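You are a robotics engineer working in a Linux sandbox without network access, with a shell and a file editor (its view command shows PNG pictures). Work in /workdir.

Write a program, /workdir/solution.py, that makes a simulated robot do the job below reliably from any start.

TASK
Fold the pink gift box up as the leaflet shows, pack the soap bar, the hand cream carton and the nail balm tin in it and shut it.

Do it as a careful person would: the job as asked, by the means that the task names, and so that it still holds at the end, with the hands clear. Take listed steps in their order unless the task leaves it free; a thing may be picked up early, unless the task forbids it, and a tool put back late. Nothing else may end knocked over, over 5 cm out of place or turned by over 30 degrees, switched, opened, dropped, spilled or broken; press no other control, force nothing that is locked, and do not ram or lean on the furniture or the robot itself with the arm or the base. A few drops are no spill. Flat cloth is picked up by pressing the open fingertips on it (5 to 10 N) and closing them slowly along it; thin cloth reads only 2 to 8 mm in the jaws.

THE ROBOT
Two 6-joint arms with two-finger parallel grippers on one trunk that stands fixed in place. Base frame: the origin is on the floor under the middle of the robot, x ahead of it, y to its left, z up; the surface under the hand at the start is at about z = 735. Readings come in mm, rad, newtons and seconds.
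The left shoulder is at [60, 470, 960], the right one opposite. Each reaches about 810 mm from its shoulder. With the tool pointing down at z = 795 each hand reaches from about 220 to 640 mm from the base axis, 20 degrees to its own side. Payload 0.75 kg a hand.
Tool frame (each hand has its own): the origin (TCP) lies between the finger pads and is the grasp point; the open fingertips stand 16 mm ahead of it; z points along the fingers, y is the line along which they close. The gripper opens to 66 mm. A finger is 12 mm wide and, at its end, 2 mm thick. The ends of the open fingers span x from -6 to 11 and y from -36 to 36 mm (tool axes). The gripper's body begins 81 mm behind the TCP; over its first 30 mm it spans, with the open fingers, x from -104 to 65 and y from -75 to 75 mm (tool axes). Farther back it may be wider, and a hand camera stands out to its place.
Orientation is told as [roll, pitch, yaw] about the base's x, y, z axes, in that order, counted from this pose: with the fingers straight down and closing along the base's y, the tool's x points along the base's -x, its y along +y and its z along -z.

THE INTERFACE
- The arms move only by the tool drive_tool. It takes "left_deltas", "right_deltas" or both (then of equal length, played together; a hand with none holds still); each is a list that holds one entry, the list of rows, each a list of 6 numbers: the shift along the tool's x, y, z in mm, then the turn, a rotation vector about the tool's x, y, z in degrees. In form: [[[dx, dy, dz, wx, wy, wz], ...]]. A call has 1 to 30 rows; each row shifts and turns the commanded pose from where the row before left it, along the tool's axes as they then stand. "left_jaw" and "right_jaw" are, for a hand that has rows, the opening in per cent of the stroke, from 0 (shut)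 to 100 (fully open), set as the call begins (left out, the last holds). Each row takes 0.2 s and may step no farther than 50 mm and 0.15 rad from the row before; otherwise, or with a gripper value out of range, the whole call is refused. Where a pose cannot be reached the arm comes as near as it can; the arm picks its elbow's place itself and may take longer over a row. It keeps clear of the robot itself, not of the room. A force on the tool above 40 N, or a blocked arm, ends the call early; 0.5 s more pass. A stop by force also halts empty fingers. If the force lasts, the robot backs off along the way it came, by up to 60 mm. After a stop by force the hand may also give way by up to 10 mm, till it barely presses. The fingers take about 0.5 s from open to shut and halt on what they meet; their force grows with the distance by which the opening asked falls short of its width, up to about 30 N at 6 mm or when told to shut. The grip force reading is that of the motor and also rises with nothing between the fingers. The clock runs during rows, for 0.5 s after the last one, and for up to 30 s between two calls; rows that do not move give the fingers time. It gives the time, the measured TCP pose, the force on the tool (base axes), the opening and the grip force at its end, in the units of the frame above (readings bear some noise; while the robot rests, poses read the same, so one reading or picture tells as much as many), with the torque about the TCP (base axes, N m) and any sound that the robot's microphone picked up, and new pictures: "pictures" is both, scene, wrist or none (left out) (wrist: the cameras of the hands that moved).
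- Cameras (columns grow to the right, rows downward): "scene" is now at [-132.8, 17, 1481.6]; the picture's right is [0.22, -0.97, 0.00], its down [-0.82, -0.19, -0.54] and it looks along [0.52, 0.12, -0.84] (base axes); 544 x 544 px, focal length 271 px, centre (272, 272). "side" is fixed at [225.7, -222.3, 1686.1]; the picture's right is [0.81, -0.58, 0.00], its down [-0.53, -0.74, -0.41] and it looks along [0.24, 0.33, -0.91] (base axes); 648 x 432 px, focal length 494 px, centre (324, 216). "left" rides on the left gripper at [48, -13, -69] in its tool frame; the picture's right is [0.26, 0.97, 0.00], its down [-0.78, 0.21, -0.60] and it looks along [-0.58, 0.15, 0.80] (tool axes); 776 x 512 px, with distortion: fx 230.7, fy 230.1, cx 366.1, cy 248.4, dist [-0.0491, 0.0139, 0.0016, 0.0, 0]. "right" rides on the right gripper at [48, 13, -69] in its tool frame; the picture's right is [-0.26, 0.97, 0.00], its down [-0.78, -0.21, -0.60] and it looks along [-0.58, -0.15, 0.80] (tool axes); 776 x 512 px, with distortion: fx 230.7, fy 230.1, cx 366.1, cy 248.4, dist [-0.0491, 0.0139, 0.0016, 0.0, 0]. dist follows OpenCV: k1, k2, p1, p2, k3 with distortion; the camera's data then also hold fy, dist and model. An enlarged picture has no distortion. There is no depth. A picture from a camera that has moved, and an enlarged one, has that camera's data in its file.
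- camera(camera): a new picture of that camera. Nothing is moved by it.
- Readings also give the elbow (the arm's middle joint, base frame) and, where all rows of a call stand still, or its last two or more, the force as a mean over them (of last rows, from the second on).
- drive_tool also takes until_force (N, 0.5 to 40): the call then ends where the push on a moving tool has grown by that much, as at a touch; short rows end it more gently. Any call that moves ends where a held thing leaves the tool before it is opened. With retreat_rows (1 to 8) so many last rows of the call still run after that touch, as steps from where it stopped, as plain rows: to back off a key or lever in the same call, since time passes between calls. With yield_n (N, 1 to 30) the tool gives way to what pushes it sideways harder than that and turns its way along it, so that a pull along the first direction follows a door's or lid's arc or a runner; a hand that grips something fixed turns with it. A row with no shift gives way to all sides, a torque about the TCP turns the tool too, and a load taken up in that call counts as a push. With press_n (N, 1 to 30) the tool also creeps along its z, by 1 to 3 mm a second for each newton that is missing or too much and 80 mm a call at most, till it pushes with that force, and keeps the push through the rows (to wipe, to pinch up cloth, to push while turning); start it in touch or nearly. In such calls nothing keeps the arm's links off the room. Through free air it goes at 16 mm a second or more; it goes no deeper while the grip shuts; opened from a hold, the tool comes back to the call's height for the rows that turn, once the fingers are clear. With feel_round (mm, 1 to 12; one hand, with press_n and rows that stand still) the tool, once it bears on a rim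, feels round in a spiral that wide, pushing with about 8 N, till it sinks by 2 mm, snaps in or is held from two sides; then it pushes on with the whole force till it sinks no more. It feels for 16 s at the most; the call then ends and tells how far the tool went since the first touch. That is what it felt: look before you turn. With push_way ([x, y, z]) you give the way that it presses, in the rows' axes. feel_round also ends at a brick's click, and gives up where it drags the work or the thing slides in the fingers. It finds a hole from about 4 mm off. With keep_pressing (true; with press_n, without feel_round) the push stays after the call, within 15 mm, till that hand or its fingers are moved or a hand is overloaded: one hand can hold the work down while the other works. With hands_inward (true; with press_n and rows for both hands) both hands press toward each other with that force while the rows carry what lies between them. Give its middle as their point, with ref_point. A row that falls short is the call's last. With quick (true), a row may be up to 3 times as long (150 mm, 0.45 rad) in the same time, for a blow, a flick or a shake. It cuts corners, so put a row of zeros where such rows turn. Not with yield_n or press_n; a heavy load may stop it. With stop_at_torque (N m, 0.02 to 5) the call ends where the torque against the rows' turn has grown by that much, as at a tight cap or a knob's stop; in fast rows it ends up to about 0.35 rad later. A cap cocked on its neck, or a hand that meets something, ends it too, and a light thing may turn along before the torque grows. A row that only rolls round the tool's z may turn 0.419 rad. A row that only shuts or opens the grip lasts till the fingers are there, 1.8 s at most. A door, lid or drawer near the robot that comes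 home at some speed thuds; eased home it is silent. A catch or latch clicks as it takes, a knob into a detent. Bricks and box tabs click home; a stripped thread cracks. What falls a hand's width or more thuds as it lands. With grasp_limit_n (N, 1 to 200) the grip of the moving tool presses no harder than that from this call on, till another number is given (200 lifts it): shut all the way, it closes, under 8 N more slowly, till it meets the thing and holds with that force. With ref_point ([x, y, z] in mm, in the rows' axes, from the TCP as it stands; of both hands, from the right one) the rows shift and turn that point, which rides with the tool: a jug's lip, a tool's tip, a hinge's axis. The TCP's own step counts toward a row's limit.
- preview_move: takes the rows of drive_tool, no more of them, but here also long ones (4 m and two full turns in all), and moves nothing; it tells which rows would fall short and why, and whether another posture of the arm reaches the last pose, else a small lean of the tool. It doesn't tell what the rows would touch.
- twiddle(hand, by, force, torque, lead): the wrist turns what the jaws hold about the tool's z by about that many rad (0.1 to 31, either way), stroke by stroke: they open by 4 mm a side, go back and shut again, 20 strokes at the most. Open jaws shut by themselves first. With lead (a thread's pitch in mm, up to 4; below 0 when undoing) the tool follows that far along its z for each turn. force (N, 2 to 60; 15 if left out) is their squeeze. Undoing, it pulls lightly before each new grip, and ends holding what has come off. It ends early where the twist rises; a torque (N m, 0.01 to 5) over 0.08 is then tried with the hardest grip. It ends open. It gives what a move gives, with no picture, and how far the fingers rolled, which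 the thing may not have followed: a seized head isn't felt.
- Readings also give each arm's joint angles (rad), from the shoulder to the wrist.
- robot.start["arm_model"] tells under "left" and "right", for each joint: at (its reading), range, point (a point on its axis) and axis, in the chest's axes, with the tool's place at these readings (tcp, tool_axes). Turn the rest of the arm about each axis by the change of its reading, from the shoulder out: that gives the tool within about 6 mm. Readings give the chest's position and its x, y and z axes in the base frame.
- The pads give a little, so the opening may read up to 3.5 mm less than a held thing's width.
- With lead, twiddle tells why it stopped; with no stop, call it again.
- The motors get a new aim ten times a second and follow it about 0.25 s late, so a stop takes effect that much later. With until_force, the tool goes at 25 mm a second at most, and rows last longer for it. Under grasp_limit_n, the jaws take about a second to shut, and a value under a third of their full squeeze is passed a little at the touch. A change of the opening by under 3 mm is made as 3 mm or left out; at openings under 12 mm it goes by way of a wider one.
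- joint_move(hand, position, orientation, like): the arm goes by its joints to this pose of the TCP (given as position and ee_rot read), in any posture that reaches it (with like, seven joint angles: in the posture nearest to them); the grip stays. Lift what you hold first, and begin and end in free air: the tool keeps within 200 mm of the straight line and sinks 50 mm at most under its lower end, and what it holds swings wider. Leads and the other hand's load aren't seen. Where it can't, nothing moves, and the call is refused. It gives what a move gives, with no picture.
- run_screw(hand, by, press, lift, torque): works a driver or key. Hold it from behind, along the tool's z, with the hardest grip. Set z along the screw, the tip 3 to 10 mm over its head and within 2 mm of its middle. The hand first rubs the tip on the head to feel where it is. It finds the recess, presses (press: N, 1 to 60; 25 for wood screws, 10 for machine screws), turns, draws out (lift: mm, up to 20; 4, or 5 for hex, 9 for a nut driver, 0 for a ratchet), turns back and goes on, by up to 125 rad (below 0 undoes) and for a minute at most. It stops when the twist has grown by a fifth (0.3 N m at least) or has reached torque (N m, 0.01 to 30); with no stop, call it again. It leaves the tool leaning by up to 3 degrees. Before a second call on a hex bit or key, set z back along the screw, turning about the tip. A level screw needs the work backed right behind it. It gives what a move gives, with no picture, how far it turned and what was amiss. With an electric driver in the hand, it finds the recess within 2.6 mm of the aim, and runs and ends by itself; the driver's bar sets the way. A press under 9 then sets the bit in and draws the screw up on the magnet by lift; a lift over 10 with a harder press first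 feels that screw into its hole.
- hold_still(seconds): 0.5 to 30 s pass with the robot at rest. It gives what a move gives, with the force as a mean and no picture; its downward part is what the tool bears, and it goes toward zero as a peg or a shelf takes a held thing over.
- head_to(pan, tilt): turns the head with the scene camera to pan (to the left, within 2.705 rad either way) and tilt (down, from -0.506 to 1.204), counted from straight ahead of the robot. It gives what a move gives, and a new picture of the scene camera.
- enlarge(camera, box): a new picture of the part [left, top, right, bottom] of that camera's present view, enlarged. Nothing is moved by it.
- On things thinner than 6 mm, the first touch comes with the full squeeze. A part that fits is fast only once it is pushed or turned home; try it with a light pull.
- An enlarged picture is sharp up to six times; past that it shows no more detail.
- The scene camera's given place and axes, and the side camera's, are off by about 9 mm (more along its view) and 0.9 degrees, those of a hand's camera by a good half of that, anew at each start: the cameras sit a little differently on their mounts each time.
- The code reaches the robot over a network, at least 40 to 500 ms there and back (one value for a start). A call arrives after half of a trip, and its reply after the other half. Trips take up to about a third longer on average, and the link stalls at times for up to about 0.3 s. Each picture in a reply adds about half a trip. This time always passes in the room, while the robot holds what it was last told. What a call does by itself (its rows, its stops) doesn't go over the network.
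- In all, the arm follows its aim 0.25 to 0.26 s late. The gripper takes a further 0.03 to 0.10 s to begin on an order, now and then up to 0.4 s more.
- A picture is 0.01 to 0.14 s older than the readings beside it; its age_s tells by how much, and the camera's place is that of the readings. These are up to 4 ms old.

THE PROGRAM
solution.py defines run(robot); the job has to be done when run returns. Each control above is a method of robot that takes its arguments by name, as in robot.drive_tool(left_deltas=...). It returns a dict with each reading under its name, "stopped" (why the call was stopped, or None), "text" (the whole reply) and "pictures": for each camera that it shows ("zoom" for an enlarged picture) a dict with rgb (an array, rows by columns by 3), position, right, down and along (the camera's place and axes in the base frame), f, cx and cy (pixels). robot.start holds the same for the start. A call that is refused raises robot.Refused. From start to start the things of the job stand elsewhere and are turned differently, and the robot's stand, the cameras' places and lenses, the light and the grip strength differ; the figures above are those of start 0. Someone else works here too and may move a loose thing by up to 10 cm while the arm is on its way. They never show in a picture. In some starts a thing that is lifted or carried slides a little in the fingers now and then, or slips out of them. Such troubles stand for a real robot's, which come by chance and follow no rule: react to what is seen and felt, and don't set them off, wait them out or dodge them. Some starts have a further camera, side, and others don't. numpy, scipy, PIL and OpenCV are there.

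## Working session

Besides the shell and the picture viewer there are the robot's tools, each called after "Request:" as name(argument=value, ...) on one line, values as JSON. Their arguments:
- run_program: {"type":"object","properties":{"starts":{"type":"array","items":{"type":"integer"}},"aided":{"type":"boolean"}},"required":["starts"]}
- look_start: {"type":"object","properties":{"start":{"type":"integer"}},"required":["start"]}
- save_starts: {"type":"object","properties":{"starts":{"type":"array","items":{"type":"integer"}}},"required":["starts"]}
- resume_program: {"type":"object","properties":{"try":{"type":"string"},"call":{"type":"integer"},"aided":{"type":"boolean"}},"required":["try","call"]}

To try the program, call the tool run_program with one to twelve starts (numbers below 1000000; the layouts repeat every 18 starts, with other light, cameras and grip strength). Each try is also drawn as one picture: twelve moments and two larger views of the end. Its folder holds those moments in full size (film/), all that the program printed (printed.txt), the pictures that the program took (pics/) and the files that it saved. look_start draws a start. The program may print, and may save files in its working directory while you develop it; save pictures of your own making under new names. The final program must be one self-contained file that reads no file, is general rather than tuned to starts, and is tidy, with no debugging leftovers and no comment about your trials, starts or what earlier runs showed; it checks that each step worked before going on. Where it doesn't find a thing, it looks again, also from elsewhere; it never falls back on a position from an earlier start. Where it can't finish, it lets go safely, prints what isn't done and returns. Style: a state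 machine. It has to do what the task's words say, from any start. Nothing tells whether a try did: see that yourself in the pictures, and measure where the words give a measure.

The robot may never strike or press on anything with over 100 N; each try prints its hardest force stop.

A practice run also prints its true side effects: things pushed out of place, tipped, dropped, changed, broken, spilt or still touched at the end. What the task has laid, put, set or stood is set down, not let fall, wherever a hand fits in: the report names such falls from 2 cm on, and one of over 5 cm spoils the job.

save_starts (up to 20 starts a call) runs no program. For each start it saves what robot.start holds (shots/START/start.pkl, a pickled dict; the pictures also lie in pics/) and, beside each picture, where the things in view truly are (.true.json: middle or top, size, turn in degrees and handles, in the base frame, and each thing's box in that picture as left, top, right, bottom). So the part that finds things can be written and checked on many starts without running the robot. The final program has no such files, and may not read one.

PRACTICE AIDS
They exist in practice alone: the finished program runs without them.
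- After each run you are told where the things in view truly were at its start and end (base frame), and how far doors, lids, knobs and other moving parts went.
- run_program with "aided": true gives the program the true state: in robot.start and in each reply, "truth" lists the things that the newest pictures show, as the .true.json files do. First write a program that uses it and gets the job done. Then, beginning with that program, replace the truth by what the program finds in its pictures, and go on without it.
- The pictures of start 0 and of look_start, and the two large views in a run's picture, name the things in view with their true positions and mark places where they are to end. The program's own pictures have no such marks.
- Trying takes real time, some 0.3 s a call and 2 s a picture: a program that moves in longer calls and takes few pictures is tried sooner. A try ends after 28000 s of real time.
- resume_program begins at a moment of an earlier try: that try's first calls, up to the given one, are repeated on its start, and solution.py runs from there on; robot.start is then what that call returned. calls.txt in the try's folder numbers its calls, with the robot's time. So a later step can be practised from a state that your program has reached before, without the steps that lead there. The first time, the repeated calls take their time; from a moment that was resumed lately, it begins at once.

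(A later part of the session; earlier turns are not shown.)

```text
truly, at the start (base frame, mm): pink gift box middle [329.0, 217.0, 736.0], turned -31.0 degrees; soap bar middle [606.0, 38.0, 749.0], turned 174.0 degrees; pink gift box inside top [330.0, 219.0, 737.0], turned -31.0 degrees; hand cream carton middle [510.0, 13.0, 749.0], turned -104.0 degrees; nail balm tin middle [587.0, -50.0, 748.0], turned 168.0 degrees; pink gift box lid middle [415.0, 362.0, 736.0], turned to -0.0 degrees (shut 90.0, open 0.0); pink gift box right lid wing middle [504.0, 313.0, 736.0], turned to 0.0 degrees (shut 90.0, open 0.0); pink gift box lid flap middle [454.0, 429.0, 736.0], turned to -0.0 degrees (shut 90.0, open 0.0); pink gift box back wall middle [373.0, 291.0, 736.0], turned to -0.0 degrees (shut 90.0, open 0.0); pink gift box right back ear middle [469.0, 234.0, 736.0], turned to 0.0 degrees (shut 90.0, open 0.0); pink gift box left lid wing middle [329.0, 417.0, 736.0], turned to 0.0 degrees (shut 90.0, open 0.0); gift box leaflet middle [680.0, 427.0, 868.0], turned -53.0 degrees; pink gift box left back ear middle [276.0, 348.0, 736.0], turned to 0.0 degrees (shut 90.0, open 0.0); pink gift box right side middle [426.0, 160.0, 736.0], turned to -0.0 degrees (shut 90.0, open 0.0); pink gift box left side middle [233.0, 275.0, 736.0], turned to -0.0 degrees (shut 90.0, open 0.0); pink gift box inner wall middle [257.0, 95.0, 736.0], turned to -0.0 degrees (shut 90.0, open 0.0)
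truly, at the end (base frame, mm): pink gift box middle [360.0, 170.0, 736.0], turned -43.0 degrees; soap bar middle [331.0, 196.0, 747.0], turned -43.0 degrees; pink gift box inside top [361.0, 170.0, 737.0], turned -43.0 degrees; hand cream carton middle [370.0, 161.0, 747.0], turned 47.0 degrees; nail balm tin middle [399.0, 136.0, 746.0], turned -99.0 degrees; pink gift box left back ear middle [356.0, 251.0, 762.0], turned to 89.5 degrees (shut 90.0, open 0.0); pink gift box left lid wing middle [302.0, 227.0, 768.0], turned to 93.7 degrees (shut 90.0, open 0.0); pink gift box left side middle [297.0, 228.0, 762.0], turned to 89.8 degrees (shut 90.0, open 0.0); pink gift box back wall middle [401.0, 214.0, 762.0], turned to 87.7 degrees (shut 90.0, open 0.0); pink gift box lid middle [364.0, 174.0, 787.0], turned to 92.9 degrees (shut 90.0, open 0.0); pink gift box left front ear middle [279.0, 166.0, 762.0], turned to 89.6 degrees (shut 90.0, open 0.0); pink gift box wall top middle [321.0, 127.0, 788.0], turned to 89.6 degrees (shut 90.0, open 0.0); pink gift box right back ear middle [442.0, 172.0, 762.0], turned to 89.5 degrees (shut 90.0, open 0.0); pink gift box lid flap middle [325.0, 132.0, 765.0], turned to 87.0 degrees (shut 90.0, open 0.0); pink gift box inner wall middle [323.0, 130.0, 762.0], turned to 89.6 degrees (shut 90.0, open 0.0); pink gift box front wall middle [319.0, 126.0, 762.0], turned to 89.5 degrees (shut 90.0, open 0.0)
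truly, parts that move: pink gift box lid turns from 90 (shut) to 0 (open) degrees: -0 at the start, -0.3 to 92.9 on the way, 92.9 at the end; pink gift box right lid wing turns from 90 (shut) to 0 (open) degrees: 0 at the start, 0 to 160.2 on the way, 95.5 at the end; pink gift box lid flap turns from 90 (shut) to 0 (open) degrees: -0 at the start, -0 to 127.5 on the way, 87 at the end; pink gift box back wall turns from 90 (shut) to 0 (open) degrees: -0 at the start, -1.3 to 90.5 on the way, 87.7 at the end; pink gift box right back ear turns from 90 (shut) to 0 (open) degrees: 0 at the start, -9.1 to 147.6 on the way, 89.5 at the end; pink gift box left lid wing turns from 90 (shut) to 0 (open) degrees: 0 at the start, 0 to 157.2 on the way, 93.7 at the end; pink gift box left back ear turns from 90 (shut) to 0 (open) degrees: 0 at the start, -27.7 to 147.9 on the way, 89.5 at the end; pink gift box right side turns from 90 (shut) to 0 (open) degrees: -0 at the start, -0 to 144.3 on the way, 90.1 at the end
The box is folded, packed and shut.

start 116: the program ran to its end; ended at 2134 s after 1019 calls; force stops 0; side effects: none; picture: runs/083_start116/film.png
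truly, at the start (base frame, mm): pink gift box middle [326.0, 228.0, 736.0], turned -55.0 degrees; soap bar middle [534.0, 81.0, 750.0], turned -170.0 degrees; pink gift box inside top [327.0, 228.0, 737.0], turned -55.0 degrees; hand cream carton middle [449.0, 29.0, 750.0], turned -88.0 degrees; nail balm tin middle [540.0, -9.0, 749.0], turned -176.0 degrees; pink gift box back wall middle [397.0, 276.0, 736.0], turned to 0.0 degrees (shut 90.0, open 0.0); pink gift box left back ear middle [333.0, 368.0, 736.0], turned to 0.0 degrees (shut 90.0, open 0.0); pink gift box lid middle [464.0, 323.0, 736.0], turned to 0.0 degrees (shut 90.0, open 0.0); pink gift box left lid wing middle [409.0, 408.0, 736.0], turned to 0.0 degrees (shut 90.0, open 0.0); pink gift box left side middle [263.0, 320.0, 736.0], turned to 0.0 degrees (shut 90.0, open 0.0); pink gift box right back ear middle [460.0, 184.0, 736.0], turned to 0.0 degrees (shut 90.0, open 0.0); pink gift box lid flap middle [528.0, 367.0, 736.0], turned to -0.0 degrees (shut 90.0, open 0.0); pink gift box right lid wing middle [525.0, 241.0, 736.0], turned to -0.0 degrees (shut 90.0, open 0.0); pink gift box right side middle [390.0, 135.0, 736.0], turned to -0.1 degrees (shut 90.0, open 0.0); pink gift box front wall middle [256.0, 179.0, 736.0], turned to 0.0 degrees (shut 90.0, open 0.0); pink gift box left front ear middle [192.0, 270.0, 736.0], turned to -0.0 degrees (shut 90.0, open 0.0)
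truly, at the end (base frame, mm): pink gift box middle [332.0, 200.0, 736.0], turned -44.0 degrees; soap bar middle [304.0, 229.0, 747.0], turned -44.0 degrees; pink gift box inside top [333.0, 201.0, 737.0], turned -44.0 degrees; hand cream carton middle [340.0, 198.0, 747.0], turned -133.0 degrees; nail balm tin middle [372.0, 166.0, 746.0], turned -11.0 degrees; pink gift box left back ear middle [329.0, 282.0, 762.0], turned to 89.5 degrees (shut 90.0, open 0.0); pink gift box left lid wing middle [275.0, 257.0, 769.0], turned to 93.9 degrees (shut 90.0, open 0.0); pink gift box left side middle [269.0, 259.0, 762.0], turned to 89.4 degrees (shut 90.0, open 0.0); pink gift box back wall middle [374.0, 244.0, 762.0], turned to 87.7 degrees (shut 90.0, open 0.0); pink gift box lid middle [336.0, 204.0, 788.0], turned to 92.2 degrees (shut 90.0, open 0.0); pink gift box left front ear middle [251.0, 198.0, 762.0], turned to 89.6 degrees (shut 90.0, open 0.0); pink gift box right back ear middle [413.0, 201.0, 762.0], turned to 89.5 degrees (shut 90.0, open 0.0); gift box leaflet middle [586.0, 526.0, 868.0], turned -39.0 degrees; pink gift box wall top middle [292.0, 158.0, 788.0], turned to 88.9 degrees (shut 90.0, open 0.0); pink gift box lid flap middle [296.0, 163.0, 766.0], turned to 87.6 degrees (shut 90.0, open 0.0); pink gift box inner wall middle [294.0, 160.0, 762.0], turned to 90.3 degrees (shut 90.0, open 0.0)
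truly, parts that move: pink gift box back wall turns from 90 (shut) to 0 (open) degrees: 0 at the start, -1.4 to 90.5 on the way, 87.7 at the end; pink gift box left back ear turns from 90 (shut) to 0 (open) degrees: 0 at the start, -24.6 to 147.8 on the way, 89.5 at the end; pink gift box lid turns from 90 (shut) to 0 (open) degrees: 0 at the start, -0.4 to 92.7 on the way, 92.2 at the end; pink gift box left lid wing turns from 90 (shut) to 0 (open) degrees: 0 at the start, 0 to 157.6 on the way, 93.9 at the end; pink gift box left side turns from 90 (shut) to 0 (open) degrees: 0 at the start, 0 to 147.8 on the way, 89.4 at the end; pink gift box right back ear turns from 90 (shut) to 0 (open) degrees: 0 at the start, -10.5 to 148.6 on the way, 89.5 at the end; pink gift box lid flap turns from 90 (shut) to 0 (open) degrees: -0 at the start, -0 to 129.3 on the way, 87.6 at the end; pink gift box right lid wing turns from 90 (shut) to 0 (open) degrees: -0 at the start, -0 to 160.5 on the way, 95.6 at the end
The box is folded, packed and shut.

start 117: the program ran to its end; ended at 2237 s after 988 calls; force stops 0; side effects: none; picture: runs/083_start117/film.png
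truly, at the start (base frame, mm): pink gift box middle [354.0, 65.0, 736.0], turned -58.0 degrees; soap bar middle [428.0, -264.0, 749.0], turned -79.0 degrees; pink gift box inside top [355.0, 66.0, 737.0], turned -58.0 degrees; hand cream carton middle [480.0, -347.0, 749.0], turned 3.0 degrees; nail balm tin middle [518.0, -256.0, 748.0], turned -85.0 degrees; pink gift box front wall middle [281.0, 19.0, 736.0], turned to -0.0 degrees (shut 90.0, open 0.0); pink gift box wall top middle [257.0, 4.0, 736.0], turned to -0.0 degrees (shut 90.0, open 0.0); pink gift box inner wall middle [234.0, -10.0, 736.0], turned to -0.0 degrees (shut 90.0, open 0.0); pink gift box right front ear middle [340.0, -76.0, 736.0], turned to -0.0 degrees (shut 90.0, open 0.0); pink gift box right side middle [414.0, -30.0, 736.0], turned to -0.0 degrees (shut 90.0, open 0.0); pink gift box left front ear middle [221.0, 114.0, 736.0], turned to -0.0 degrees (shut 90.0, open 0.0); pink gift box left side middle [295.0, 160.0, 736.0], turned to -0.0 degrees (shut 90.0, open 0.0); pink gift box back wall middle [427.0, 110.0, 736.0], turned to -0.0 degrees (shut 90.0, open 0.0); pink gift box right back ear middle [485.0, 15.0, 736.0], turned to 0.0 degrees (shut 90.0, open 0.0); pink gift box left back ear middle [367.0, 205.0, 736.0], turned to 0.0 degrees (shut 90.0, open 0.0); pink gift box lid middle [496.0, 154.0, 736.0], turned to -0.0 degrees (shut 90.0, open 0.0)
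truly, at the end (base frame, mm): pink gift box middle [351.0, 64.0, 736.0], turned -43.0 degrees; soap bar middle [323.0, 94.0, 747.0], turned -44.0 degrees; pink gift box inside top [352.0, 65.0, 737.0], turned -43.0 degrees; hand cream carton middle [364.0, 58.0, 747.0], turned 43.0 degrees; nail balm tin middle [388.0, 28.0, 746.0], turned -83.0 degrees; gift goods tray middle [476.0, -296.0, 739.0], turned -85.0 degrees; pink gift box left back ear middle [348.0, 145.0, 761.0], turned to 89.6 degrees (shut 90.0, open 0.0); pink gift box left lid wing middle [294.0, 121.0, 766.0], turned to 95.8 degrees (shut 90.0, open 0.0); pink gift box left side middle [288.0, 122.0, 762.0], turned to 91.5 degrees (shut 90.0, open 0.0); pink gift box back wall middle [392.0, 108.0, 762.0], turned to 87.9 degrees (shut 90.0, open 0.0); pink gift box lid middle [355.0, 68.0, 785.0], turned to 95.3 degrees (shut 90.0, open 0.0); pink gift box left front ear middle [271.0, 60.0, 761.0], turned to 89.6 degrees (shut 90.0, open 0.0); pink gift box right back ear middle [432.0, 67.0, 761.0], turned to 89.6 degrees (shut 90.0, open 0.0); pink gift box wall top middle [312.0, 22.0, 788.0], turned to 87.7 degrees (shut 90.0, open 0.0)
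truly, parts that move: pink gift box front wall turns from 90 (shut) to 0 (open) degrees: -0 at the start, -0.2 to 89.8 on the way, 89.5 at the end; pink gift box wall top turns from 90 (shut) to 0 (open) degrees: -0 at the start, -0.2 to 99.9 on the way, 87.7 at the end; pink gift box inner wall turns from 90 (shut) to 0 (open) degrees: -0 at the start, -0 to 106.3 on the way, 91.5 at the end; pink gift box right front ear turns from 90 (shut) to 0 (open) degrees: -0 at the start, -26.6 to 147.4 on the way, 89.6 at the end; pink gift box right side turns from 90 (shut) to 0 (open) degrees: -0 at the start, -0 to 148.5 on the way, 91.5 at the end; pink gift box left front ear turns from 90 (shut) to 0 (open) degrees: -0 at the start, -31.6 to 148.9 on the way, 89.6 at the end; pink gift box left side turns from 90 (shut) to 0 (open) degrees: -0 at the start, -0 to 150.8 on the way, 91.5 at the end; pink gift box back wall turns from 90 (shut) to 0 (open) degrees: -0 at the start, -3 to 90.5 on the way, 87.9 at the end
The box is folded, packed and shut.

start 118: the program ran to its end; ended at 2127 s after 1007 calls; force stops 0; side effects: none; picture: runs/083_start118/film.png
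truly, at the start (base frame, mm): pink gift box middle [360.0, -26.0, 736.0], turned -50.0 degrees; soap bar middle [662.0, -126.0, 749.0], turned 165.0 degrees; pink gift box inside top [361.0, -26.0, 737.0], turned -50.0 degrees; hand cream carton middle [564.0, -137.0, 749.0], turned -113.0 degrees; nail balm tin middle [630.0, -210.0, 748.0], turned 159.0 degrees; pink gift box left back ear middle [354.0, 114.0, 736.0], turned to 0.0 degrees (shut 90.0, open 0.0); pink gift box left side middle [288.0, 60.0, 736.0], turned to -0.0 degrees (shut 90.0, open 0.0); pink gift box back wall middle [426.0, 28.0, 736.0], turned to -0.0 degrees (shut 90.0, open 0.0); pink gift box left lid wing middle [426.0, 161.0, 736.0], turned to 0.0 degrees (shut 90.0, open 0.0); pink gift box left front ear middle [222.0, 4.0, 736.0], turned to -0.0 degrees (shut 90.0, open 0.0); pink gift box right front ear middle [364.0, -167.0, 736.0], turned to -0.0 degrees (shut 90.0, open 0.0); pink gift box lid middle [489.0, 81.0, 736.0], turned to -0.0 degrees (shut 90.0, open 0.0); pink gift box inner wall middle [250.0, -117.0, 736.0], turned to -0.0 degrees (shut 90.0, open 0.0); pink gift box wall top middle [272.0, -99.0, 736.0], turned to -0.0 degrees (shut 90.0, open 0.0); pink gift box front wall middle [294.0, -81.0, 736.0], turned to -0.0 degrees (shut 90.0, open 0.0); pink gift box right side middle [431.0, -113.0, 736.0], turned to -0.0 degrees (shut 90.0, open 0.0)
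truly, at the end (base frame, mm): pink gift box middle [419.0, -41.0, 736.0], turned -12.0 degrees; soap bar middle [387.0, -31.0, 747.0], turned 167.0 degrees; pink gift box inside top [420.0, -39.0, 737.0], turned -12.0 degrees; hand cream carton middle [432.0, -43.0, 747.0], turned -103.0 degrees; nail balm tin middle [473.0, -49.0, 746.0], turned 132.0 degrees; pink gift box wall top middle [407.0, -97.0, 788.0], turned to 87.7 degrees (shut 90.0, open 0.0); pink gift box front wall middle [407.0, -99.0, 762.0], turned to 89.5 degrees (shut 90.0, open 0.0); pink gift box left front ear middle [352.0, -85.0, 762.0], turned to 89.6 degrees (shut 90.0, open 0.0); pink gift box inner wall middle [408.0, -94.0, 763.0], turned to 91.5 degrees (shut 90.0, open 0.0); pink gift box lid flap middle [408.0, -91.0, 765.0], turned to 87.2 degrees (shut 90.0, open 0.0); pink gift box right front ear middle [463.0, -109.0, 762.0], turned to 89.6 degrees (shut 90.0, open 0.0); pink gift box lid middle [421.0, -35.0, 788.0], turned to 92.7 degrees (shut 90.0, open 0.0); pink gift box left back ear middle [375.0, 28.0, 762.0], turned to 89.5 degrees (shut 90.0, open 0.0)
truly, parts that move: pink gift box left back ear turns from 90 (shut) to 0 (open) degrees: 0 at the start, -8.4 to 147 on the way, 89.5 at the end; pink gift box left side turns from 90 (shut) to 0 (open) degrees: -0 at the start, -0 to 144.4 on the way, 90.4 at the end; pink gift box back wall turns from 90 (shut) to 0 (open) degrees: -0 at the start, -2.7 to 90.5 on the way, 87.7 at the end; pink gift box left lid wing turns from 90 (shut) to 0 (open) degrees: 0 at the start, 0 to 160.2 on the way, 95.5 at the end; pink gift box left front ear turns from 90 (shut) to 0 (open) degrees: -0 at the start, -8.4 to 147.8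 on the way, 89.6 at the end; pink gift box right front ear turns from 90 (shut) to 0 (open) degrees: -0 at the start, -11.4 to 147.7 on the way, 89.6 at the end; pink gift box lid turns from 90 (shut) to 0 (open) degrees: -0 at the start, -0.3 to 92.7 on the way, 92.7 at the end; pink gift box inner wall turns from 90 (shut) to 0 (open) degrees: -0 at the start, -0 to 104.4 on the way, 91.5 at the end
The box is folded, packed and shut.

start 119: the program ran to its end; ended at 2847 s after 1231 calls; force stops 1, the hardest at 41 N; side effects: none; picture: runs/083_start119/film.png
truly, at the start (base frame, mm): pink gift box middle [337.0, 142.0, 736.0], turned -26.0 degrees; soap bar middle [591.0, -142.0, 749.0], turned 114.0 degrees; pink gift box inside top [338.0, 144.0, 737.0], turned -26.0 degrees; hand cream carton middle [521.0, -73.0, 749.0], turned -164.0 degrees; nail balm tin middle [506.0, -171.0, 748.0], turned 108.0 degrees; pink gift box back wall middle [374.0, 220.0, 736.0], turned to -0.0 degrees (shut 90.0, open 0.0); pink gift box right back ear middle [475.0, 170.0, 736.0], turned to 0.0 degrees (shut 90.0, open 0.0); pink gift box right side middle [438.0, 94.0, 736.0], turned to -0.0 degrees (shut 90.0, open 0.0); pink gift box lid middle [410.0, 293.0, 736.0], turned to -0.0 degrees (shut 90.0, open 0.0); pink gift box front wall middle [300.0, 65.0, 736.0], turned to -0.0 degrees (shut 90.0, open 0.0); pink gift box left back ear middle [274.0, 268.0, 736.0], turned to 0.0 degrees (shut 90.0, open 0.0); pink gift box left side middle [236.0, 191.0, 736.0], turned to -0.0 degrees (shut 90.0, open 0.0); gift goods tray middle [537.0, -122.0, 739.0], turned 108.0 degrees; pink gift box right lid wing middle [503.0, 252.0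, 736.0], turned to 0.0 degrees (shut 90.0, open 0.0); pink gift box right front ear middle [400.0, 16.0, 736.0], turned to -0.0 degrees (shut 90.0, open 0.0); pink gift box wall top middle [287.0, 40.0, 736.0], turned to -0.0 degrees (shut 90.0, open 0.0)
truly, at the end (base frame, mm): pink gift box middle [317.0, 77.0, 736.0], turned -59.0 degrees; soap bar middle [341.0, 47.0, 747.0], turned 124.0 degrees; pink gift box inside top [318.0, 77.0, 737.0], turned -59.0 degrees; hand cream carton middle [316.0, 87.0, 747.0], turned -148.0 degrees; nail balm tin middle [295.0, 122.0, 746.0], turned -58.0 degrees; pink gift box left back ear middle [336.0, 156.0, 762.0], turned to 89.5 degrees (shut 90.0, open 0.0); pink gift box left lid wing middle [277.0, 147.0, 768.0], turned to 94.0 degrees (shut 90.0, open 0.0); pink gift box left side middle [273.0, 150.0, 762.0], turned to 89.8 degrees (shut 90.0, open 0.0); gift box leaflet middle [655.0, 396.0, 868.0], turned -45.0 degrees; pink gift box back wall middle [369.0, 108.0, 762.0], turned to 87.8 degrees (shut 90.0, open 0.0); pink gift box lid middle [322.0, 80.0, 787.0], turned to 93.3 degrees (shut 90.0, open 0.0); pink gift box left front ear middle [239.0, 95.0, 762.0], turned to 89.6 degrees (shut 90.0, open 0.0); pink gift box wall top middle [268.0, 47.0, 788.0], turned to 88.9 degrees (shut 90.0, open 0.0); pink gift box right back ear middle [397.0, 57.0, 762.0], turned to 89.5 degrees (shut 90.0, open 0.0); pink gift box lid flap middle [274.0, 50.0, 764.0], turned to 86.6 degrees (shut 90.0, open 0.0); pink gift box inner wall middle [271.0, 48.0, 762.0], turned to 90.3 degrees (shut 90.0, open 0.0)
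truly, parts that move: pink gift box back wall turns from 90 (shut) to 0 (open) degrees: -0 at the start, -1.5 to 90.5 on the way, 87.8 at the end; pink gift box right back ear turns from 90 (shut) to 0 (open) degrees: 0 at the start, -8.9 to 148.1 on the way, 89.5 at the end; pink gift box right side turns from 90 (shut) to 0 (open) degrees: -0 at the start, -0 to 143.9 on the way, 90.3 at the end; pink gift box lid turns from 90 (shut) to 0 (open) degrees: -0 at the start, -0.4 to 93.3 on the way, 93.3 at the end; pink gift box front wall turns from 90 (shut) to 0 (open) degrees: -0 at the start, -1.2 to 90.7 on the way, 89.5 at the end; pink gift box left back ear turns from 90 (shut) to 0 (open) degrees: 0 at the start, -24.1 to 147.7 on the way, 89.5 at the end; pink gift box left side turns from 90 (shut) to 0 (open) degrees: -0 at the start, -0 to 147.6 on the way, 89.8 at the end; pink gift box right lid wing turns from 90 (shut) to 0 (open) degrees: 0 at the start, 0 to 159.1 on the way, 94.8 at the end
The box is folded, packed and shut.

start 120: the program ran to its end; ended at 2002 s after 995 calls; force stops 1, the hardest at 40 N; side effects: none; picture: runs/083_start120/film.png
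truly, at the start (base frame, mm): pink gift box middle [261.0, 170.0, 736.0], turned -49.0 degrees; soap bar middle [578.0, 22.0, 749.0], turned -160.0 degrees; pink gift box inside top [262.0, 171.0, 737.0], turned -49.0 degrees; hand cream carton middle [503.0, -43.0, 749.0], turned -78.0 degrees; nail balm tin middle [599.0, -66.0, 748.0], turned -166.0 degrees; pink gift box right front ear middle [270.0, 29.0, 736.0], turned to -0.0 degrees (shut 90.0, open 0.0); pink gift box right side middle [335.0, 86.0, 736.0], turned to -0.0 degrees (shut 90.0, open 0.0); pink gift box right back ear middle [399.0, 142.0, 736.0], turned to 0.0 degrees (shut 90.0, open 0.0); pink gift box back wall middle [326.0, 227.0, 736.0], turned to -0.0 degrees (shut 90.0, open 0.0); gift goods tray middle [554.0, -31.0, 739.0], turned -166.0 degrees; pink gift box front wall middle [197.0, 114.0, 736.0], turned to -0.0 degrees (shut 90.0, open 0.0); pink gift box right lid wing middle [457.0, 206.0, 736.0], turned to 0.0 degrees (shut 90.0, open 0.0); pink gift box lid middle [387.0, 281.0, 736.0], turned to -0.0 degrees (shut 90.0, open 0.0); pink gift box wall top middle [175.0, 95.0, 736.0], turned to -0.0 degrees (shut 90.0, open 0.0); pink gift box left side middle [187.0, 254.0, 736.0], turned to -0.0 degrees (shut 90.0, open 0.0); pink gift box inner wall middle [154.0, 76.0, 736.0], turned to -0.0 degrees (shut 90.0, open 0.0)
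truly, at the end (base frame, mm): pink gift box middle [321.0, 140.0, 736.0], turned -42.0 degrees; soap bar middle [299.0, 179.0, 747.0], turned -43.0 degrees; pink gift box inside top [322.0, 140.0, 737.0], turned -42.0 degrees; hand cream carton middle [334.0, 139.0, 747.0], turned -132.0 degrees; nail balm tin middle [362.0, 105.0, 746.0], turned -86.0 degrees; pink gift box left back ear middle [316.0, 221.0, 762.0], turned to 89.5 degrees (shut 90.0, open 0.0); gift box leaflet middle [613.0, 417.0, 868.0], turned -52.0 degrees; pink gift box left lid wing middle [262.0, 196.0, 768.0], turned to 94.7 degrees (shut 90.0, open 0.0); pink gift box left side middle [257.0, 197.0, 762.0], turned to 90.1 degrees (shut 90.0, open 0.0); pink gift box back wall middle [361.0, 184.0, 762.0], turned to 87.7 degrees (shut 90.0, open 0.0); pink gift box lid middle [325.0, 144.0, 787.0], turned to 93.1 degrees (shut 90.0, open 0.0); pink gift box right back ear middle [402.0, 143.0, 762.0], turned to 89.5 degrees (shut 90.0, open 0.0); pink gift box wall top middle [282.0, 97.0, 788.0], turned to 90.7 degrees (shut 90.0, open 0.0); pink gift box lid flap middle [286.0, 101.0, 764.0], turned to 86.8 degrees (shut 90.0, open 0.0); pink gift box inner wall middle [284.0, 99.0, 762.0], turned to 88.5 degrees (shut 90.0, open 0.0); pink gift box front wall middle [281.0, 95.0, 762.0], turned to 89.5 degrees (shut 90.0, open 0.0)
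truly, parts that move: pink gift box right front ear turns from 90 (shut) to 0 (open) degrees: -0 at the start, -10.4 to 147.2 on the way, 89.6 at the end; pink gift box right side turns from 90 (shut) to 0 (open) degrees: -0 at the start, -0 to 145.9 on the way, 90.2 at the end; pink gift box right back ear turns from 90 (shut) to 0 (open) degrees: 0 at the start, -10.7 to 148.1 on the way, 89.5 at the end; pink gift box back wall turns from 90 (shut) to 0 (open) degrees: -0 at the start, -4 to 90.5 on the way, 87.7 at the end; pink gift box front wall turns from 90 (shut) to 0 (open) degrees: -0 at the start, -0.1 to 89.7 on the way, 89.5 at the end; pink gift box right lid wing turns from 90 (shut) to 0 (open) degrees: 0 at the start, 0 to 161.8 on the way, 96.4 at the end; pink gift box lid turns from 90 (shut) to 0 (open) degrees: -0 at the start, -0.1 to 93.9 on the way, 93.1 at the end; pink gift box wall top turns from 90 (shut) to 0 (open) degrees: -0 at the start, -0.2 to 98.8 on the way, 90.7 at the end
The box is folded, packed and shut.

start 121: the program ran to its end; ended at 2084 s after 1022 calls; force stops 0; side effects: none; picture: runs/083_start121/film.png
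truly, at the start (base frame, mm): pink gift box middle [274.0, 149.0, 736.0], turned -81.0 degrees; soap bar middle [547.0, -81.0, 750.0], turned 82.0 degrees; pink gift box inside top [275.0, 149.0, 737.0], turned -81.0 degrees; hand cream carton middle [526.0, 16.0, 751.0], turned 164.0 degrees; nail balm tin middle [460.0, -58.0, 749.0], turned 76.0 degrees; pink gift box back wall middle [359.0, 163.0, 736.0], turned to -0.0 degrees (shut 90.0, open 0.0); pink gift box lid middle [440.0, 177.0, 736.0], turned to 0.0 degrees (shut 90.0, open 0.0); pink gift box left back ear middle [340.0, 273.0, 736.0], turned to -0.0 degrees (shut 90.0, open 0.0); pink gift box left lid wing middle [426.0, 278.0, 736.0], turned to -0.0 degrees (shut 90.0, open 0.0); pink gift box right back ear middle [376.0, 53.0, 736.0], turned to -0.0 degrees (shut 90.0, open 0.0); pink gift box right lid wing middle [460.0, 77.0, 736.0], turned to -0.1 degrees (shut 90.0, open 0.0); pink gift box left side middle [256.0, 260.0, 736.0], turned to -0.0 degrees (shut 90.0, open 0.0); pink gift box lid flap middle [516.0, 189.0, 736.0], turned to 0.0 degrees (shut 90.0, open 0.0); pink gift box right side middle [293.0, 38.0, 736.0], turned to 0.0 degrees (shut 90.0, open 0.0); pink gift box front wall middle [190.0, 135.0, 736.0], turned to 0.0 degrees (shut 90.0, open 0.0); pink gift box right front ear middle [207.0, 25.0, 736.0], turned to 0.0 degrees (shut 90.0, open 0.0)
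truly, at the end (base frame, mm): pink gift box middle [337.0, 104.0, 736.0], turned -44.0 degrees; soap bar middle [311.0, 132.0, 747.0], turned 137.0 degrees; pink gift box inside top [338.0, 105.0, 737.0], turned -44.0 degrees; hand cream carton middle [349.0, 99.0, 747.0], turned 45.0 degrees; nail balm tin middle [375.0, 70.0, 746.0], turned 135.0 degrees; pink gift box left back ear middle [335.0, 186.0, 762.0], turned to 89.5 degrees (shut 90.0, open 0.0); gift box leaflet middle [611.0, 423.0, 868.0], turned -39.0 degrees; pink gift box left lid wing middle [280.0, 162.0, 766.0], turned to 94.1 degrees (shut 90.0, open 0.0); pink gift box left side middle [275.0, 163.0, 762.0], turned to 90.2 degrees (shut 90.0, open 0.0); pink gift box back wall middle [379.0, 148.0, 762.0], turned to 87.8 degrees (shut 90.0, open 0.0); pink gift box lid middle [341.0, 108.0, 786.0], turned to 94.3 degrees (shut 90.0, open 0.0); pink gift box left front ear middle [257.0, 102.0, 762.0], turned to 89.6 degrees (shut 90.0, open 0.0); pink gift box right back ear middle [419.0, 106.0, 761.0], turned to 89.5 degrees (shut 90.0, open 0.0); pink gift box wall top middle [297.0, 63.0, 788.0], turned to 87.2 degrees (shut 90.0, open 0.0); pink gift box lid flap middle [302.0, 67.0, 762.0], turned to 85.5 degrees (shut 90.0, open 0.0); pink gift box front wall middle [296.0, 61.0, 762.0], turned to 89.5 degrees (shut 90.0, open 0.0)
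truly, parts that move: pink gift box back wall turns from 90 (shut) to 0 (open) degrees: -0 at the start, -5.2 to 90.5 on the way, 87.8 at the end; pink gift box lid turns from 90 (shut) to 0 (open) degrees: 0 at the start, -0.4 to 94.3 on the way, 94.3 at the end; pink gift box left back ear turns from 90 (shut) to 0 (open) degrees: -0 at the start, -9.1 to 147.8 on the way, 89.5 at the end; pink gift box left lid wing turns from 90 (shut) to 0 (open) degrees: -0 at the start, -0 to 158.1 on the way, 94.1 at the end; pink gift box right back ear turns from 90 (shut) to 0 (open) degrees: -0 at the start, -17.1 to 148 on the way, 89.5 at the end; pink gift box right lid wing turns from 90 (shut) to 0 (open) degrees: -0.1 at the start, -0.7 to 164.4 on the way, 97.3 at the end; pink gift box left side turns from 90 (shut) to 0 (open) degrees: -0 at the start, -0 to 145.1 on the way, 90.2 at the end; pink gift box lid flap turns from 90 (shut) to 0 (open) degrees: 0 at the start, 0 to 127.7 on the way, 85.5 at the end
The box is folded, packed and shut.

start 122: the program ran to its end; ended at 1939 s after 1048 calls; force stops 0; side effects: none; picture: runs/083_start122/film.png
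truly, at the start (base frame, mm): pink gift box middle [280.0, -9.0, 736.0], turned -104.0 degrees; soap bar middle [442.0, -280.0, 749.0], turned 176.0 degrees; pink gift box inside top [281.0, -9.0, 737.0], turned -104.0 degrees; hand cream carton middle [348.0, -310.0, 749.0], turned -102.0 degrees; nail balm tin middle [427.0, -369.0, 748.0], turned 170.0 degrees; pink gift box right side middle [253.0, -117.0, 736.0], turned to -0.0 degrees (shut 90.0, open 0.0); pink gift box back wall middle [363.0, -29.0, 736.0], turned to -0.0 degrees (shut 90.0, open 0.0); pink gift box front wall middle [197.0, 12.0, 736.0], turned to -0.0 degrees (shut 90.0, open 0.0); pink gift box right back ear middle [336.0, -137.0, 736.0], turned to 0.0 degrees (shut 90.0, open 0.0); pink gift box right front ear middle [169.0, -96.0, 736.0], turned to -0.0 degrees (shut 90.0, open 0.0); pink gift box wall top middle [169.0, 19.0, 736.0], turned to -0.0 degrees (shut 90.0, open 0.0); pink gift box left side middle [307.0, 100.0, 736.0], turned to -0.0 degrees (shut 90.0, open 0.0); pink gift box inner wall middle [142.0, 25.0, 736.0], turned to -0.0 degrees (shut 90.0, open 0.0); pink gift box lid middle [443.0, -49.0, 736.0], turned to -0.0 degrees (shut 90.0, open 0.0); pink gift box left back ear middle [389.0, 80.0, 736.0], turned to 0.0 degrees (shut 90.0, open 0.0); pink gift box left front ear middle [223.0, 121.0, 736.0], turned to -0.0 degrees (shut 90.0, open 0.0)
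truly, at the end (base frame, mm): pink gift box middle [304.0, -7.0, 736.0], turned -142.0 degrees; soap bar middle [273.0, -33.0, 747.0], turned -142.0 degrees; pink gift box inside top [305.0, -8.0, 737.0], turned -142.0 degrees; hand cream carton middle [314.0, -2.0, 747.0], turned 127.0 degrees; nail balm tin middle [346.0, 20.0, 746.0], turned -82.0 degrees; gift goods tray middle [399.0, -318.0, 739.0], turned 170.0 degrees; pink gift box right back ear middle [294.0, -88.0, 761.0], turned to 89.5 degrees (shut 90.0, open 0.0); pink gift box left front ear middle [313.0, 73.0, 762.0], turned to 89.6 degrees (shut 90.0, open 0.0); pink gift box right lid wing middle [243.0, -59.0, 768.0], turned to 96.9 degrees (shut 90.0, open 0.0); pink gift box back wall middle [342.0, -55.0, 762.0], turned to 87.7 degrees (shut 90.0, open 0.0); pink gift box right side middle [237.0, -60.0, 762.0], turned to 90.6 degrees (shut 90.0, open 0.0); pink gift box wall top middle [269.0, 38.0, 788.0], turned to 87.7 degrees (shut 90.0, open 0.0); pink gift box left side middle [372.0, 46.0, 762.0], turned to 90.4 degrees (shut 90.0, open 0.0); pink gift box left lid wing middle [369.0, 41.0, 768.0], turned to 95.6 degrees (shut 90.0, open 0.0); pink gift box front wall middle [267.0, 40.0, 762.0], turned to 89.5 degrees (shut 90.0, open 0.0)
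truly, parts that move: pink gift box right side turns from 90 (shut) to 0 (open) degrees: -0 at the start, -0 to 150 on the way, 90.6 at the end; pink gift box back wall turns from 90 (shut) to 0 (open) degrees: -0 at the start, -5.5 to 90.5 on the way, 87.7 at the end; pink gift box front wall turns from 90 (shut) to 0 (open) degrees: -0 at the start, -0 to 89.6 on the way, 89.5 at the end; pink gift box right back ear turns from 90 (shut) to 0 (open) degrees: 0 at the start, -27.7 to 147.5 on the way, 89.5 at the end; pink gift box right front ear turns from 90 (shut) to 0 (open) degrees: -0 at the start, -27.7 to 148.2 on the way, 89.6 at the end; pink gift box wall top turns from 90 (shut) to 0 (open) degrees: -0 at the start, -0 to 99.6 on the way, 87.7 at the end; pink gift box left side turns from 90 (shut) to 0 (open) degrees: -0 at the start, -0 to 148.9 on the way, 90.4 at the end; pink gift box inner wall turns from 90 (shut) to 0 (open) degrees: -0 at the start, -0.1 to 98.4 on the way, 91.5 at the end
The box is folded, packed and shut.

start 123: the program ran to its end; ended at 2136 s after 930 calls; force stops 2, the hardest at 48 N; side effects: none; picture: runs/083_start123/film.png
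truly, at the start (base frame, mm): pink gift box middle [360.0, 236.0, 736.0], turned -55.0 degrees; soap bar middle [477.0, -120.0, 749.0], turned -26.0 degrees; pink gift box inside top [361.0, 237.0, 737.0], turned -55.0 degrees; hand cream carton middle [575.0, -129.0, 749.0], turned 56.0 degrees; nail balm tin middle [524.0, -44.0, 748.0], turned -32.0 degrees; pink gift box right side middle [424.0, 144.0, 736.0], turned to -0.0 degrees (shut 90.0, open 0.0); pink gift box right front ear middle [353.0, 95.0, 736.0], turned to -0.0 degrees (shut 90.0, open 0.0); pink gift box front wall middle [289.0, 187.0, 736.0], turned to -0.0 degrees (shut 90.0, open 0.0); pink gift box right back ear middle [493.0, 194.0, 736.0], turned to 0.0 degrees (shut 90.0, open 0.0); pink gift box wall top middle [266.0, 171.0, 736.0], turned to -0.0 degrees (shut 90.0, open 0.0); pink gift box back wall middle [430.0, 285.0, 736.0], turned to -0.0 degrees (shut 90.0, open 0.0); pink gift box inner wall middle [243.0, 155.0, 736.0], turned to -0.0 degrees (shut 90.0, open 0.0); pink gift box left side middle [295.0, 328.0, 736.0], turned to -0.0 degrees (shut 90.0, open 0.0); pink gift box right lid wing middle [558.0, 251.0, 736.0], turned to 0.0 degrees (shut 90.0, open 0.0); pink gift box left front ear middle [225.0, 278.0, 736.0], turned to -0.0 degrees (shut 90.0, open 0.0); pink gift box lid middle [497.0, 333.0, 736.0], turned to -0.0 degrees (shut 90.0, open 0.0)
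truly, at the end (base frame, mm): pink gift box middle [296.0, 108.0, 736.0], turned -91.0 degrees; soap bar middle [312.0, 146.0, 747.0], turned -92.0 degrees; pink gift box inside top [297.0, 108.0, 737.0], turned -91.0 degrees; hand cream carton middle [298.0, 92.0, 747.0], turned -1.0 degrees; nail balm tin middle [524.0, -44.0, 748.0], turned -32.0 degrees; pink gift box left lid wing middle [434.0, 187.0, 818.0], turned to 95.8 degrees (shut 90.0, open 0.0); pink gift box left side middle [297.0, 194.0, 762.0], turned to 90.3 degrees (shut 90.0, open 0.0); pink gift box left back ear middle [355.0, 166.0, 762.0], turned to 87.3 degrees (shut 90.0, open 0.0); pink gift box left front ear middle [239.0, 165.0, 762.0], turned to 89.6 degrees (shut 90.0, open 0.0); pink gift box lid flap middle [481.0, 106.0, 855.0], turned to 67.9 degrees (shut 90.0, open 0.0); pink gift box wall top middle [238.0, 109.0, 788.0], turned to 91.9 degrees (shut 90.0, open 0.0); gift box leaflet middle [673.0, 441.0, 868.0], turned -52.0 degrees; pink gift box lid middle [442.0, 107.0, 801.0], turned to -0.6 degrees (shut 90.0, open 0.0); pink gift box inner wall middle [241.0, 109.0, 762.0], turned to 87.3 degrees (shut 90.0, open 0.0); pink gift box back wall middle [376.0, 107.0, 752.0], turned to 37.1 degrees (shut 90.0, open 0.0); pink gift box front wall middle [236.0, 109.0, 762.0], turned to 89.5 degrees (shut 90.0, open 0.0)
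truly, parts that move: pink gift box right side turns from 90 (shut) to 0 (open) degrees: -0 at the start, -0 to 147.4 on the way, 90.6 at the end; pink gift box right front ear turns from 90 (shut) to 0 (open) degrees: -0 at the start, -14.3 to 147.4 on the way, 89.6 at the end; pink gift box front wall turns from 90 (shut) to 0 (open) degrees: -0 at the start, -1 to 90.5 on the way, 89.5 at the end; pink gift box right back ear turns from 90 (shut) to 0 (open) degrees: 0 at the start, -14.4 to 147.9 on the way, 87.8 at the end; pink gift box wall top turns from 90 (shut) to 0 (open) degrees: -0 at the start, -0.2 to 102.8 on the way, 91.9 at the end; pink gift box back wall turns from 90 (shut) to 0 (open) degrees: -0 at the start, -1.4 to 86.7 on the way, 37.1 at the end; pink gift box inner wall turns from 90 (shut) to 0 (open) degrees: -0 at the start, -0 to 103.8 on the way, 87.3 at the end; pink gift box left side turns from 90 (shut) to 0 (open) degrees: -0 at the start, -0 to 148.2 on the way, 90.3 at the end
Not done: packing the gifts, shutting the lid (the box has no room for the nail balm tin).
```

```bash
cd /workdir; ls runs/083_start114 | head; cat runs/083_start114/printed.txt | tail -20; cat runs/083_start123/printed.txt | tail; wc -l runs/083_start114/calls.txt; ls runs/083_start114/pics | tail -60
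```

```text
calls.txt
film
film.png
pics
printed.txt
solution.py
Not done: shutting the lid (a step kept failing).
Not done: packing the gifts, shutting the lid (the box has no room for the nail balm tin).
1187 runs/083_start114/calls.txt
915_zoom.json
915_zoom.png
920_zoom.json
920_zoom.png
921_zoom.json
921_zoom.png
922_zoom.json
922_zoom.png
924_zoom.json
924_zoom.png
928_zoom.json
928_zoom.png
929_zoom.json
929_zoom.png
930_zoom.json
930_zoom.png
932_zoom.json
932_zoom.png
941_zoom.json
941_zoom.png
942_zoom.json
942_zoom.png
951_zoom.json
951_zoom.png
952_zoom.json
952_zoom.png
953_zoom.json
953_zoom.png
954_zoom.json
954_zoom.png
955_zoom.json
955_zoom.png
957_zoom.json
957_zoom.png
967_zoom.json
967_zoom.png
968_zoom.json
968_zoom.png
969_zoom.json
969_zoom.png
970_zoom.json
970_zoom.png
972_zoom.json
972_zoom.png
981_zoom.json
981_zoom.png
982_zoom.json
982_zoom.png
989_zoom.json
989_zoom.png
990_zoom.json
990_zoom.png
991_zoom.json
991_zoom.png
992_zoom.json
992_zoom.png
993_zoom.json
993_zoom.png
995_zoom.json
995_zoom.png
```

```bash
cd /workdir; cat src/i_pack.py
```

```text
# ---------------------------------------------------------------- packing moves

GRASP_HEIGHT = 9.5
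GENTLE_GRIP = 6
FLOOR_SPACE = np.array([(-73, -46), (73, 52)])  # what the lid's wings and flap leave free


def grasp_pose(pitch):
    return tool_pose(GRASP_HEIGHT * UP, turn(Y_AXIS, pitch) @ TOOL_DOWN)


def inside_points(box, packed):
    """Points on the box's walls and on top of the gifts in it."""
    tops = [gift.seat(panel_points(gift.outline) + gift.size[2] * UP) for gift in packed]
    return np.vstack([box.points(PANELS.keys() - {"floor"}), *tops])


class Pick(Move):
    """Takes a gift by its two long faces; it is worked out in the gift's frame."""

    def __init__(self, gift, side, shunned):
        self.gift, ways = gift, []
        yaws = product(range(0, 360, 15), [0]) if gift.round else product((0, 180), range(-24, 25, 8))
        for (yaw, twist), pitch, roll in product(yaws, range(-52, 53, 4), (-10, -5, 0, 5, 10)):
            pose = pivot(GRASP_HEIGHT * UP, UP, yaw + twist) @ pivot(GRASP_HEIGHT * UP, X_AXIS, roll) @ grasp_pose(pitch)
            hover = pose.shifted((HEIGHT + 18) * UP) if gift.seat else drawn_back(pose, 25).shifted(28 * UP)
            ways.append(Way([hover, pose], gift.size[1] + (10 if gift.seat else 20),
                            (pitch / 25) ** 2 + (twist / (3 if gift.seat else 9)) ** 2 + (roll / 7) ** 2, pitch=pitch))
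        super().__init__("pick up the " + gift.name, ways, [Stage(gift.pose.inv()(shunned))] * 2, sides=[side])
        self.meets = ("tray", gift.name)

    def perform(self, job, plan):
        arm, gift = plan.arm, self.gift
        job.travel(arm, plan.path[0], plan.way.gaps[0])
        view = job.peer(arm, gift.pose(10 * UP), gift.size[0] / 2 + 28)
        if not job.measure(gift, view, gift.pose) or np.linalg.norm(gift.pose(30 * X_AXIS) - plan.place(30 * X_AXIS)) > 16:
            raise Trouble(f"the {gift.name} is no longer where it was")
        plan.place = gift.pose
        hover, grasp = plan.poses
        above = grasp.nudged(0.4 * grasp.twist_to(hover))
        job.move(arm, hover, above, speed=10, free=True)
        job.settle(arm, above, tries=2)
        job.move(arm, grasp, speed=5)
        job.move(arm, jaw=0, rest=9, grasp_limit_n=GENTLE_GRIP)
        job.probe(arm, "gripped")
        gift.seen, gift.fallen = False, True
        if abs(arm.gap - gift.size[1]) > 11:
            raise Trouble(f"the {gift.name} isn't between the jaws")
        arm.laden, gift.seat = True, None
        job.fixtures.pop(gift.name, None)
        job.move(arm, grasp.shifted(12 * UP), speed=4)
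        job.move(arm, hover, speed=8)

    @staticmethod
    def set_down(job, plan):
        """Lowers a gift from a plan's first pose to its second, lets it go and rises again."""
        arm, gift, (hover, seat) = plan.arm, plan.move.gift, plan.poses
        job.move(arm, hover, seat.shifted(26 * UP), speed=8)
        job.settle(arm, seat.shifted(26 * UP), tries=2)
        job.move(arm, seat.shifted(-0.5 * UP), speed=3)
        job.probe(arm, "seated")
        arm.laden, gift.fallen = False, arm.gap < gift.size[1] - 12
        job.move(arm, jaw=plan.way.gaps[1], rest=4)
        job.move(arm, seat.shifted(20 * UP), speed=5, rest=0)
        job.move(arm, hover, speed=12, grasp_limit_n=FULL_GRIP)


class SetAside(Move):
    """Carries a gift to a spot on the tray that is clear of the others; it is worked out in the base frame."""

    def __init__(self, carton, tray, pick, others):
        self.gift, self.pick, ways = pick.move.gift, pick, []
        for x, y in product(range(-70, 71, 10), repeat=2):
            spot = Pose(tray.pose(vec(x, y, TRAY_FLOOR)), self.gift.pose.R)
            rim = spot(panel_points(self.gift.outline) + GRASP_HEIGHT * UP)
            if (np.abs(tray.pose.inv()(rim)) < tray.size / 2 - 10)[:, :2].all():
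                room = min(other.solid().distance(rim) for other in others)
                ways.append(Way([spot @ pose for pose in pick.way.poses], pick.way.gaps, (max(0, 35 - room) / 4) ** 2, spot=spot))
        super().__init__(f"set the {self.gift.name} aside", ways, [Stage.of(carton)] * 2, sides=[pick.arm.side])
        self.meets = pick.move.meets

    def perform(self, job, plan):
        self.pick.move.perform(job, self.pick)
        Pick.set_down(job, plan)
        job.record(self.gift, plan.way.spot)


class Place(Move):
    """Sets a gift down on the box's floor. If it hangs askew, the floor turns it level between the fingertips."""

    def __init__(self, box, gift, pick, packed):
        self.gift, ways = gift, []
        rim, others = panel_points(gift.outline) + GRASP_HEIGHT * UP, [Solid(other.seat(other.corners)) for other in packed]
        pitches = [pitch for pitch in range(-32, 33, 8) if abs(pitch - pick.way.pitch) <= 32]
        for x, y, yaw in product(range(-54, 55, 2), (-22, -10, 2, 14, 26), range(0, 360, 90)):
            seat = Pose((x, y, CARD), turn(UP, yaw))
            spot = seat(rim)
            if (np.clip(spot[:, :2], *FLOOR_SPACE) == spot[:, :2]).all() and all(other.distance(spot) > 2.5 for other in others):
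                astray = ((abs(x) - gift.slot[0]) / 2) ** 2 + ((y - 2) / 25) ** 2 + 40 * (yaw % 180 != gift.slot[1])
                for pitch in pitches:
                    tilt, pose = abs(pitch - pick.way.pitch), seat @ grasp_pose(pitch)
                    ways.append(Way([pose.shifted((HEIGHT + 16 + gift.size[0] / 2 * sind(tilt)) * UP), pose], gift.size[1] + 8,
                                    24 * astray / (astray + 16) + (tilt / 20) ** 2, seat=seat))
        if not ways:
            raise Trouble(f"the box has no room for the {gift.name}")
        super().__init__("pack the " + gift.name, ways, [Stage(inside_points(box, packed))] * 2, sides=[pick.arm.side])
        self.pick, self.outcomes = pick, [box]

    def perform(self, job, plan):
        arm, gift, held = plan.arm, self.gift, grasp_pose(self.pick.way.pitch).inv()
        load = held(Solid(gift.corners).edge_points(12))
        try:
            self.pick.move.perform(job, self.pick)
            job.approach(plan, load)
            seat = plan.place @ plan.way.seat
            plan.place = plan.place.shifted(job.grip_offset(arm, gift, held) * seat.R[:, 0])
            Pick.set_down(job, plan)
            job.record(gift, seat)
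        finally:
            arm.laden = arm.laden and arm.gap > gift.size[1] - 12
            if arm.laden:
                job.move(arm, arm.true_pose().shifted(max(0, TABLE + 100 - arm.true_pose()(TIP)[2]) * UP), speed=8)
                job.travel(arm, self.pick.path[0], None, load)
                Pick.set_down(job, self.pick)
```

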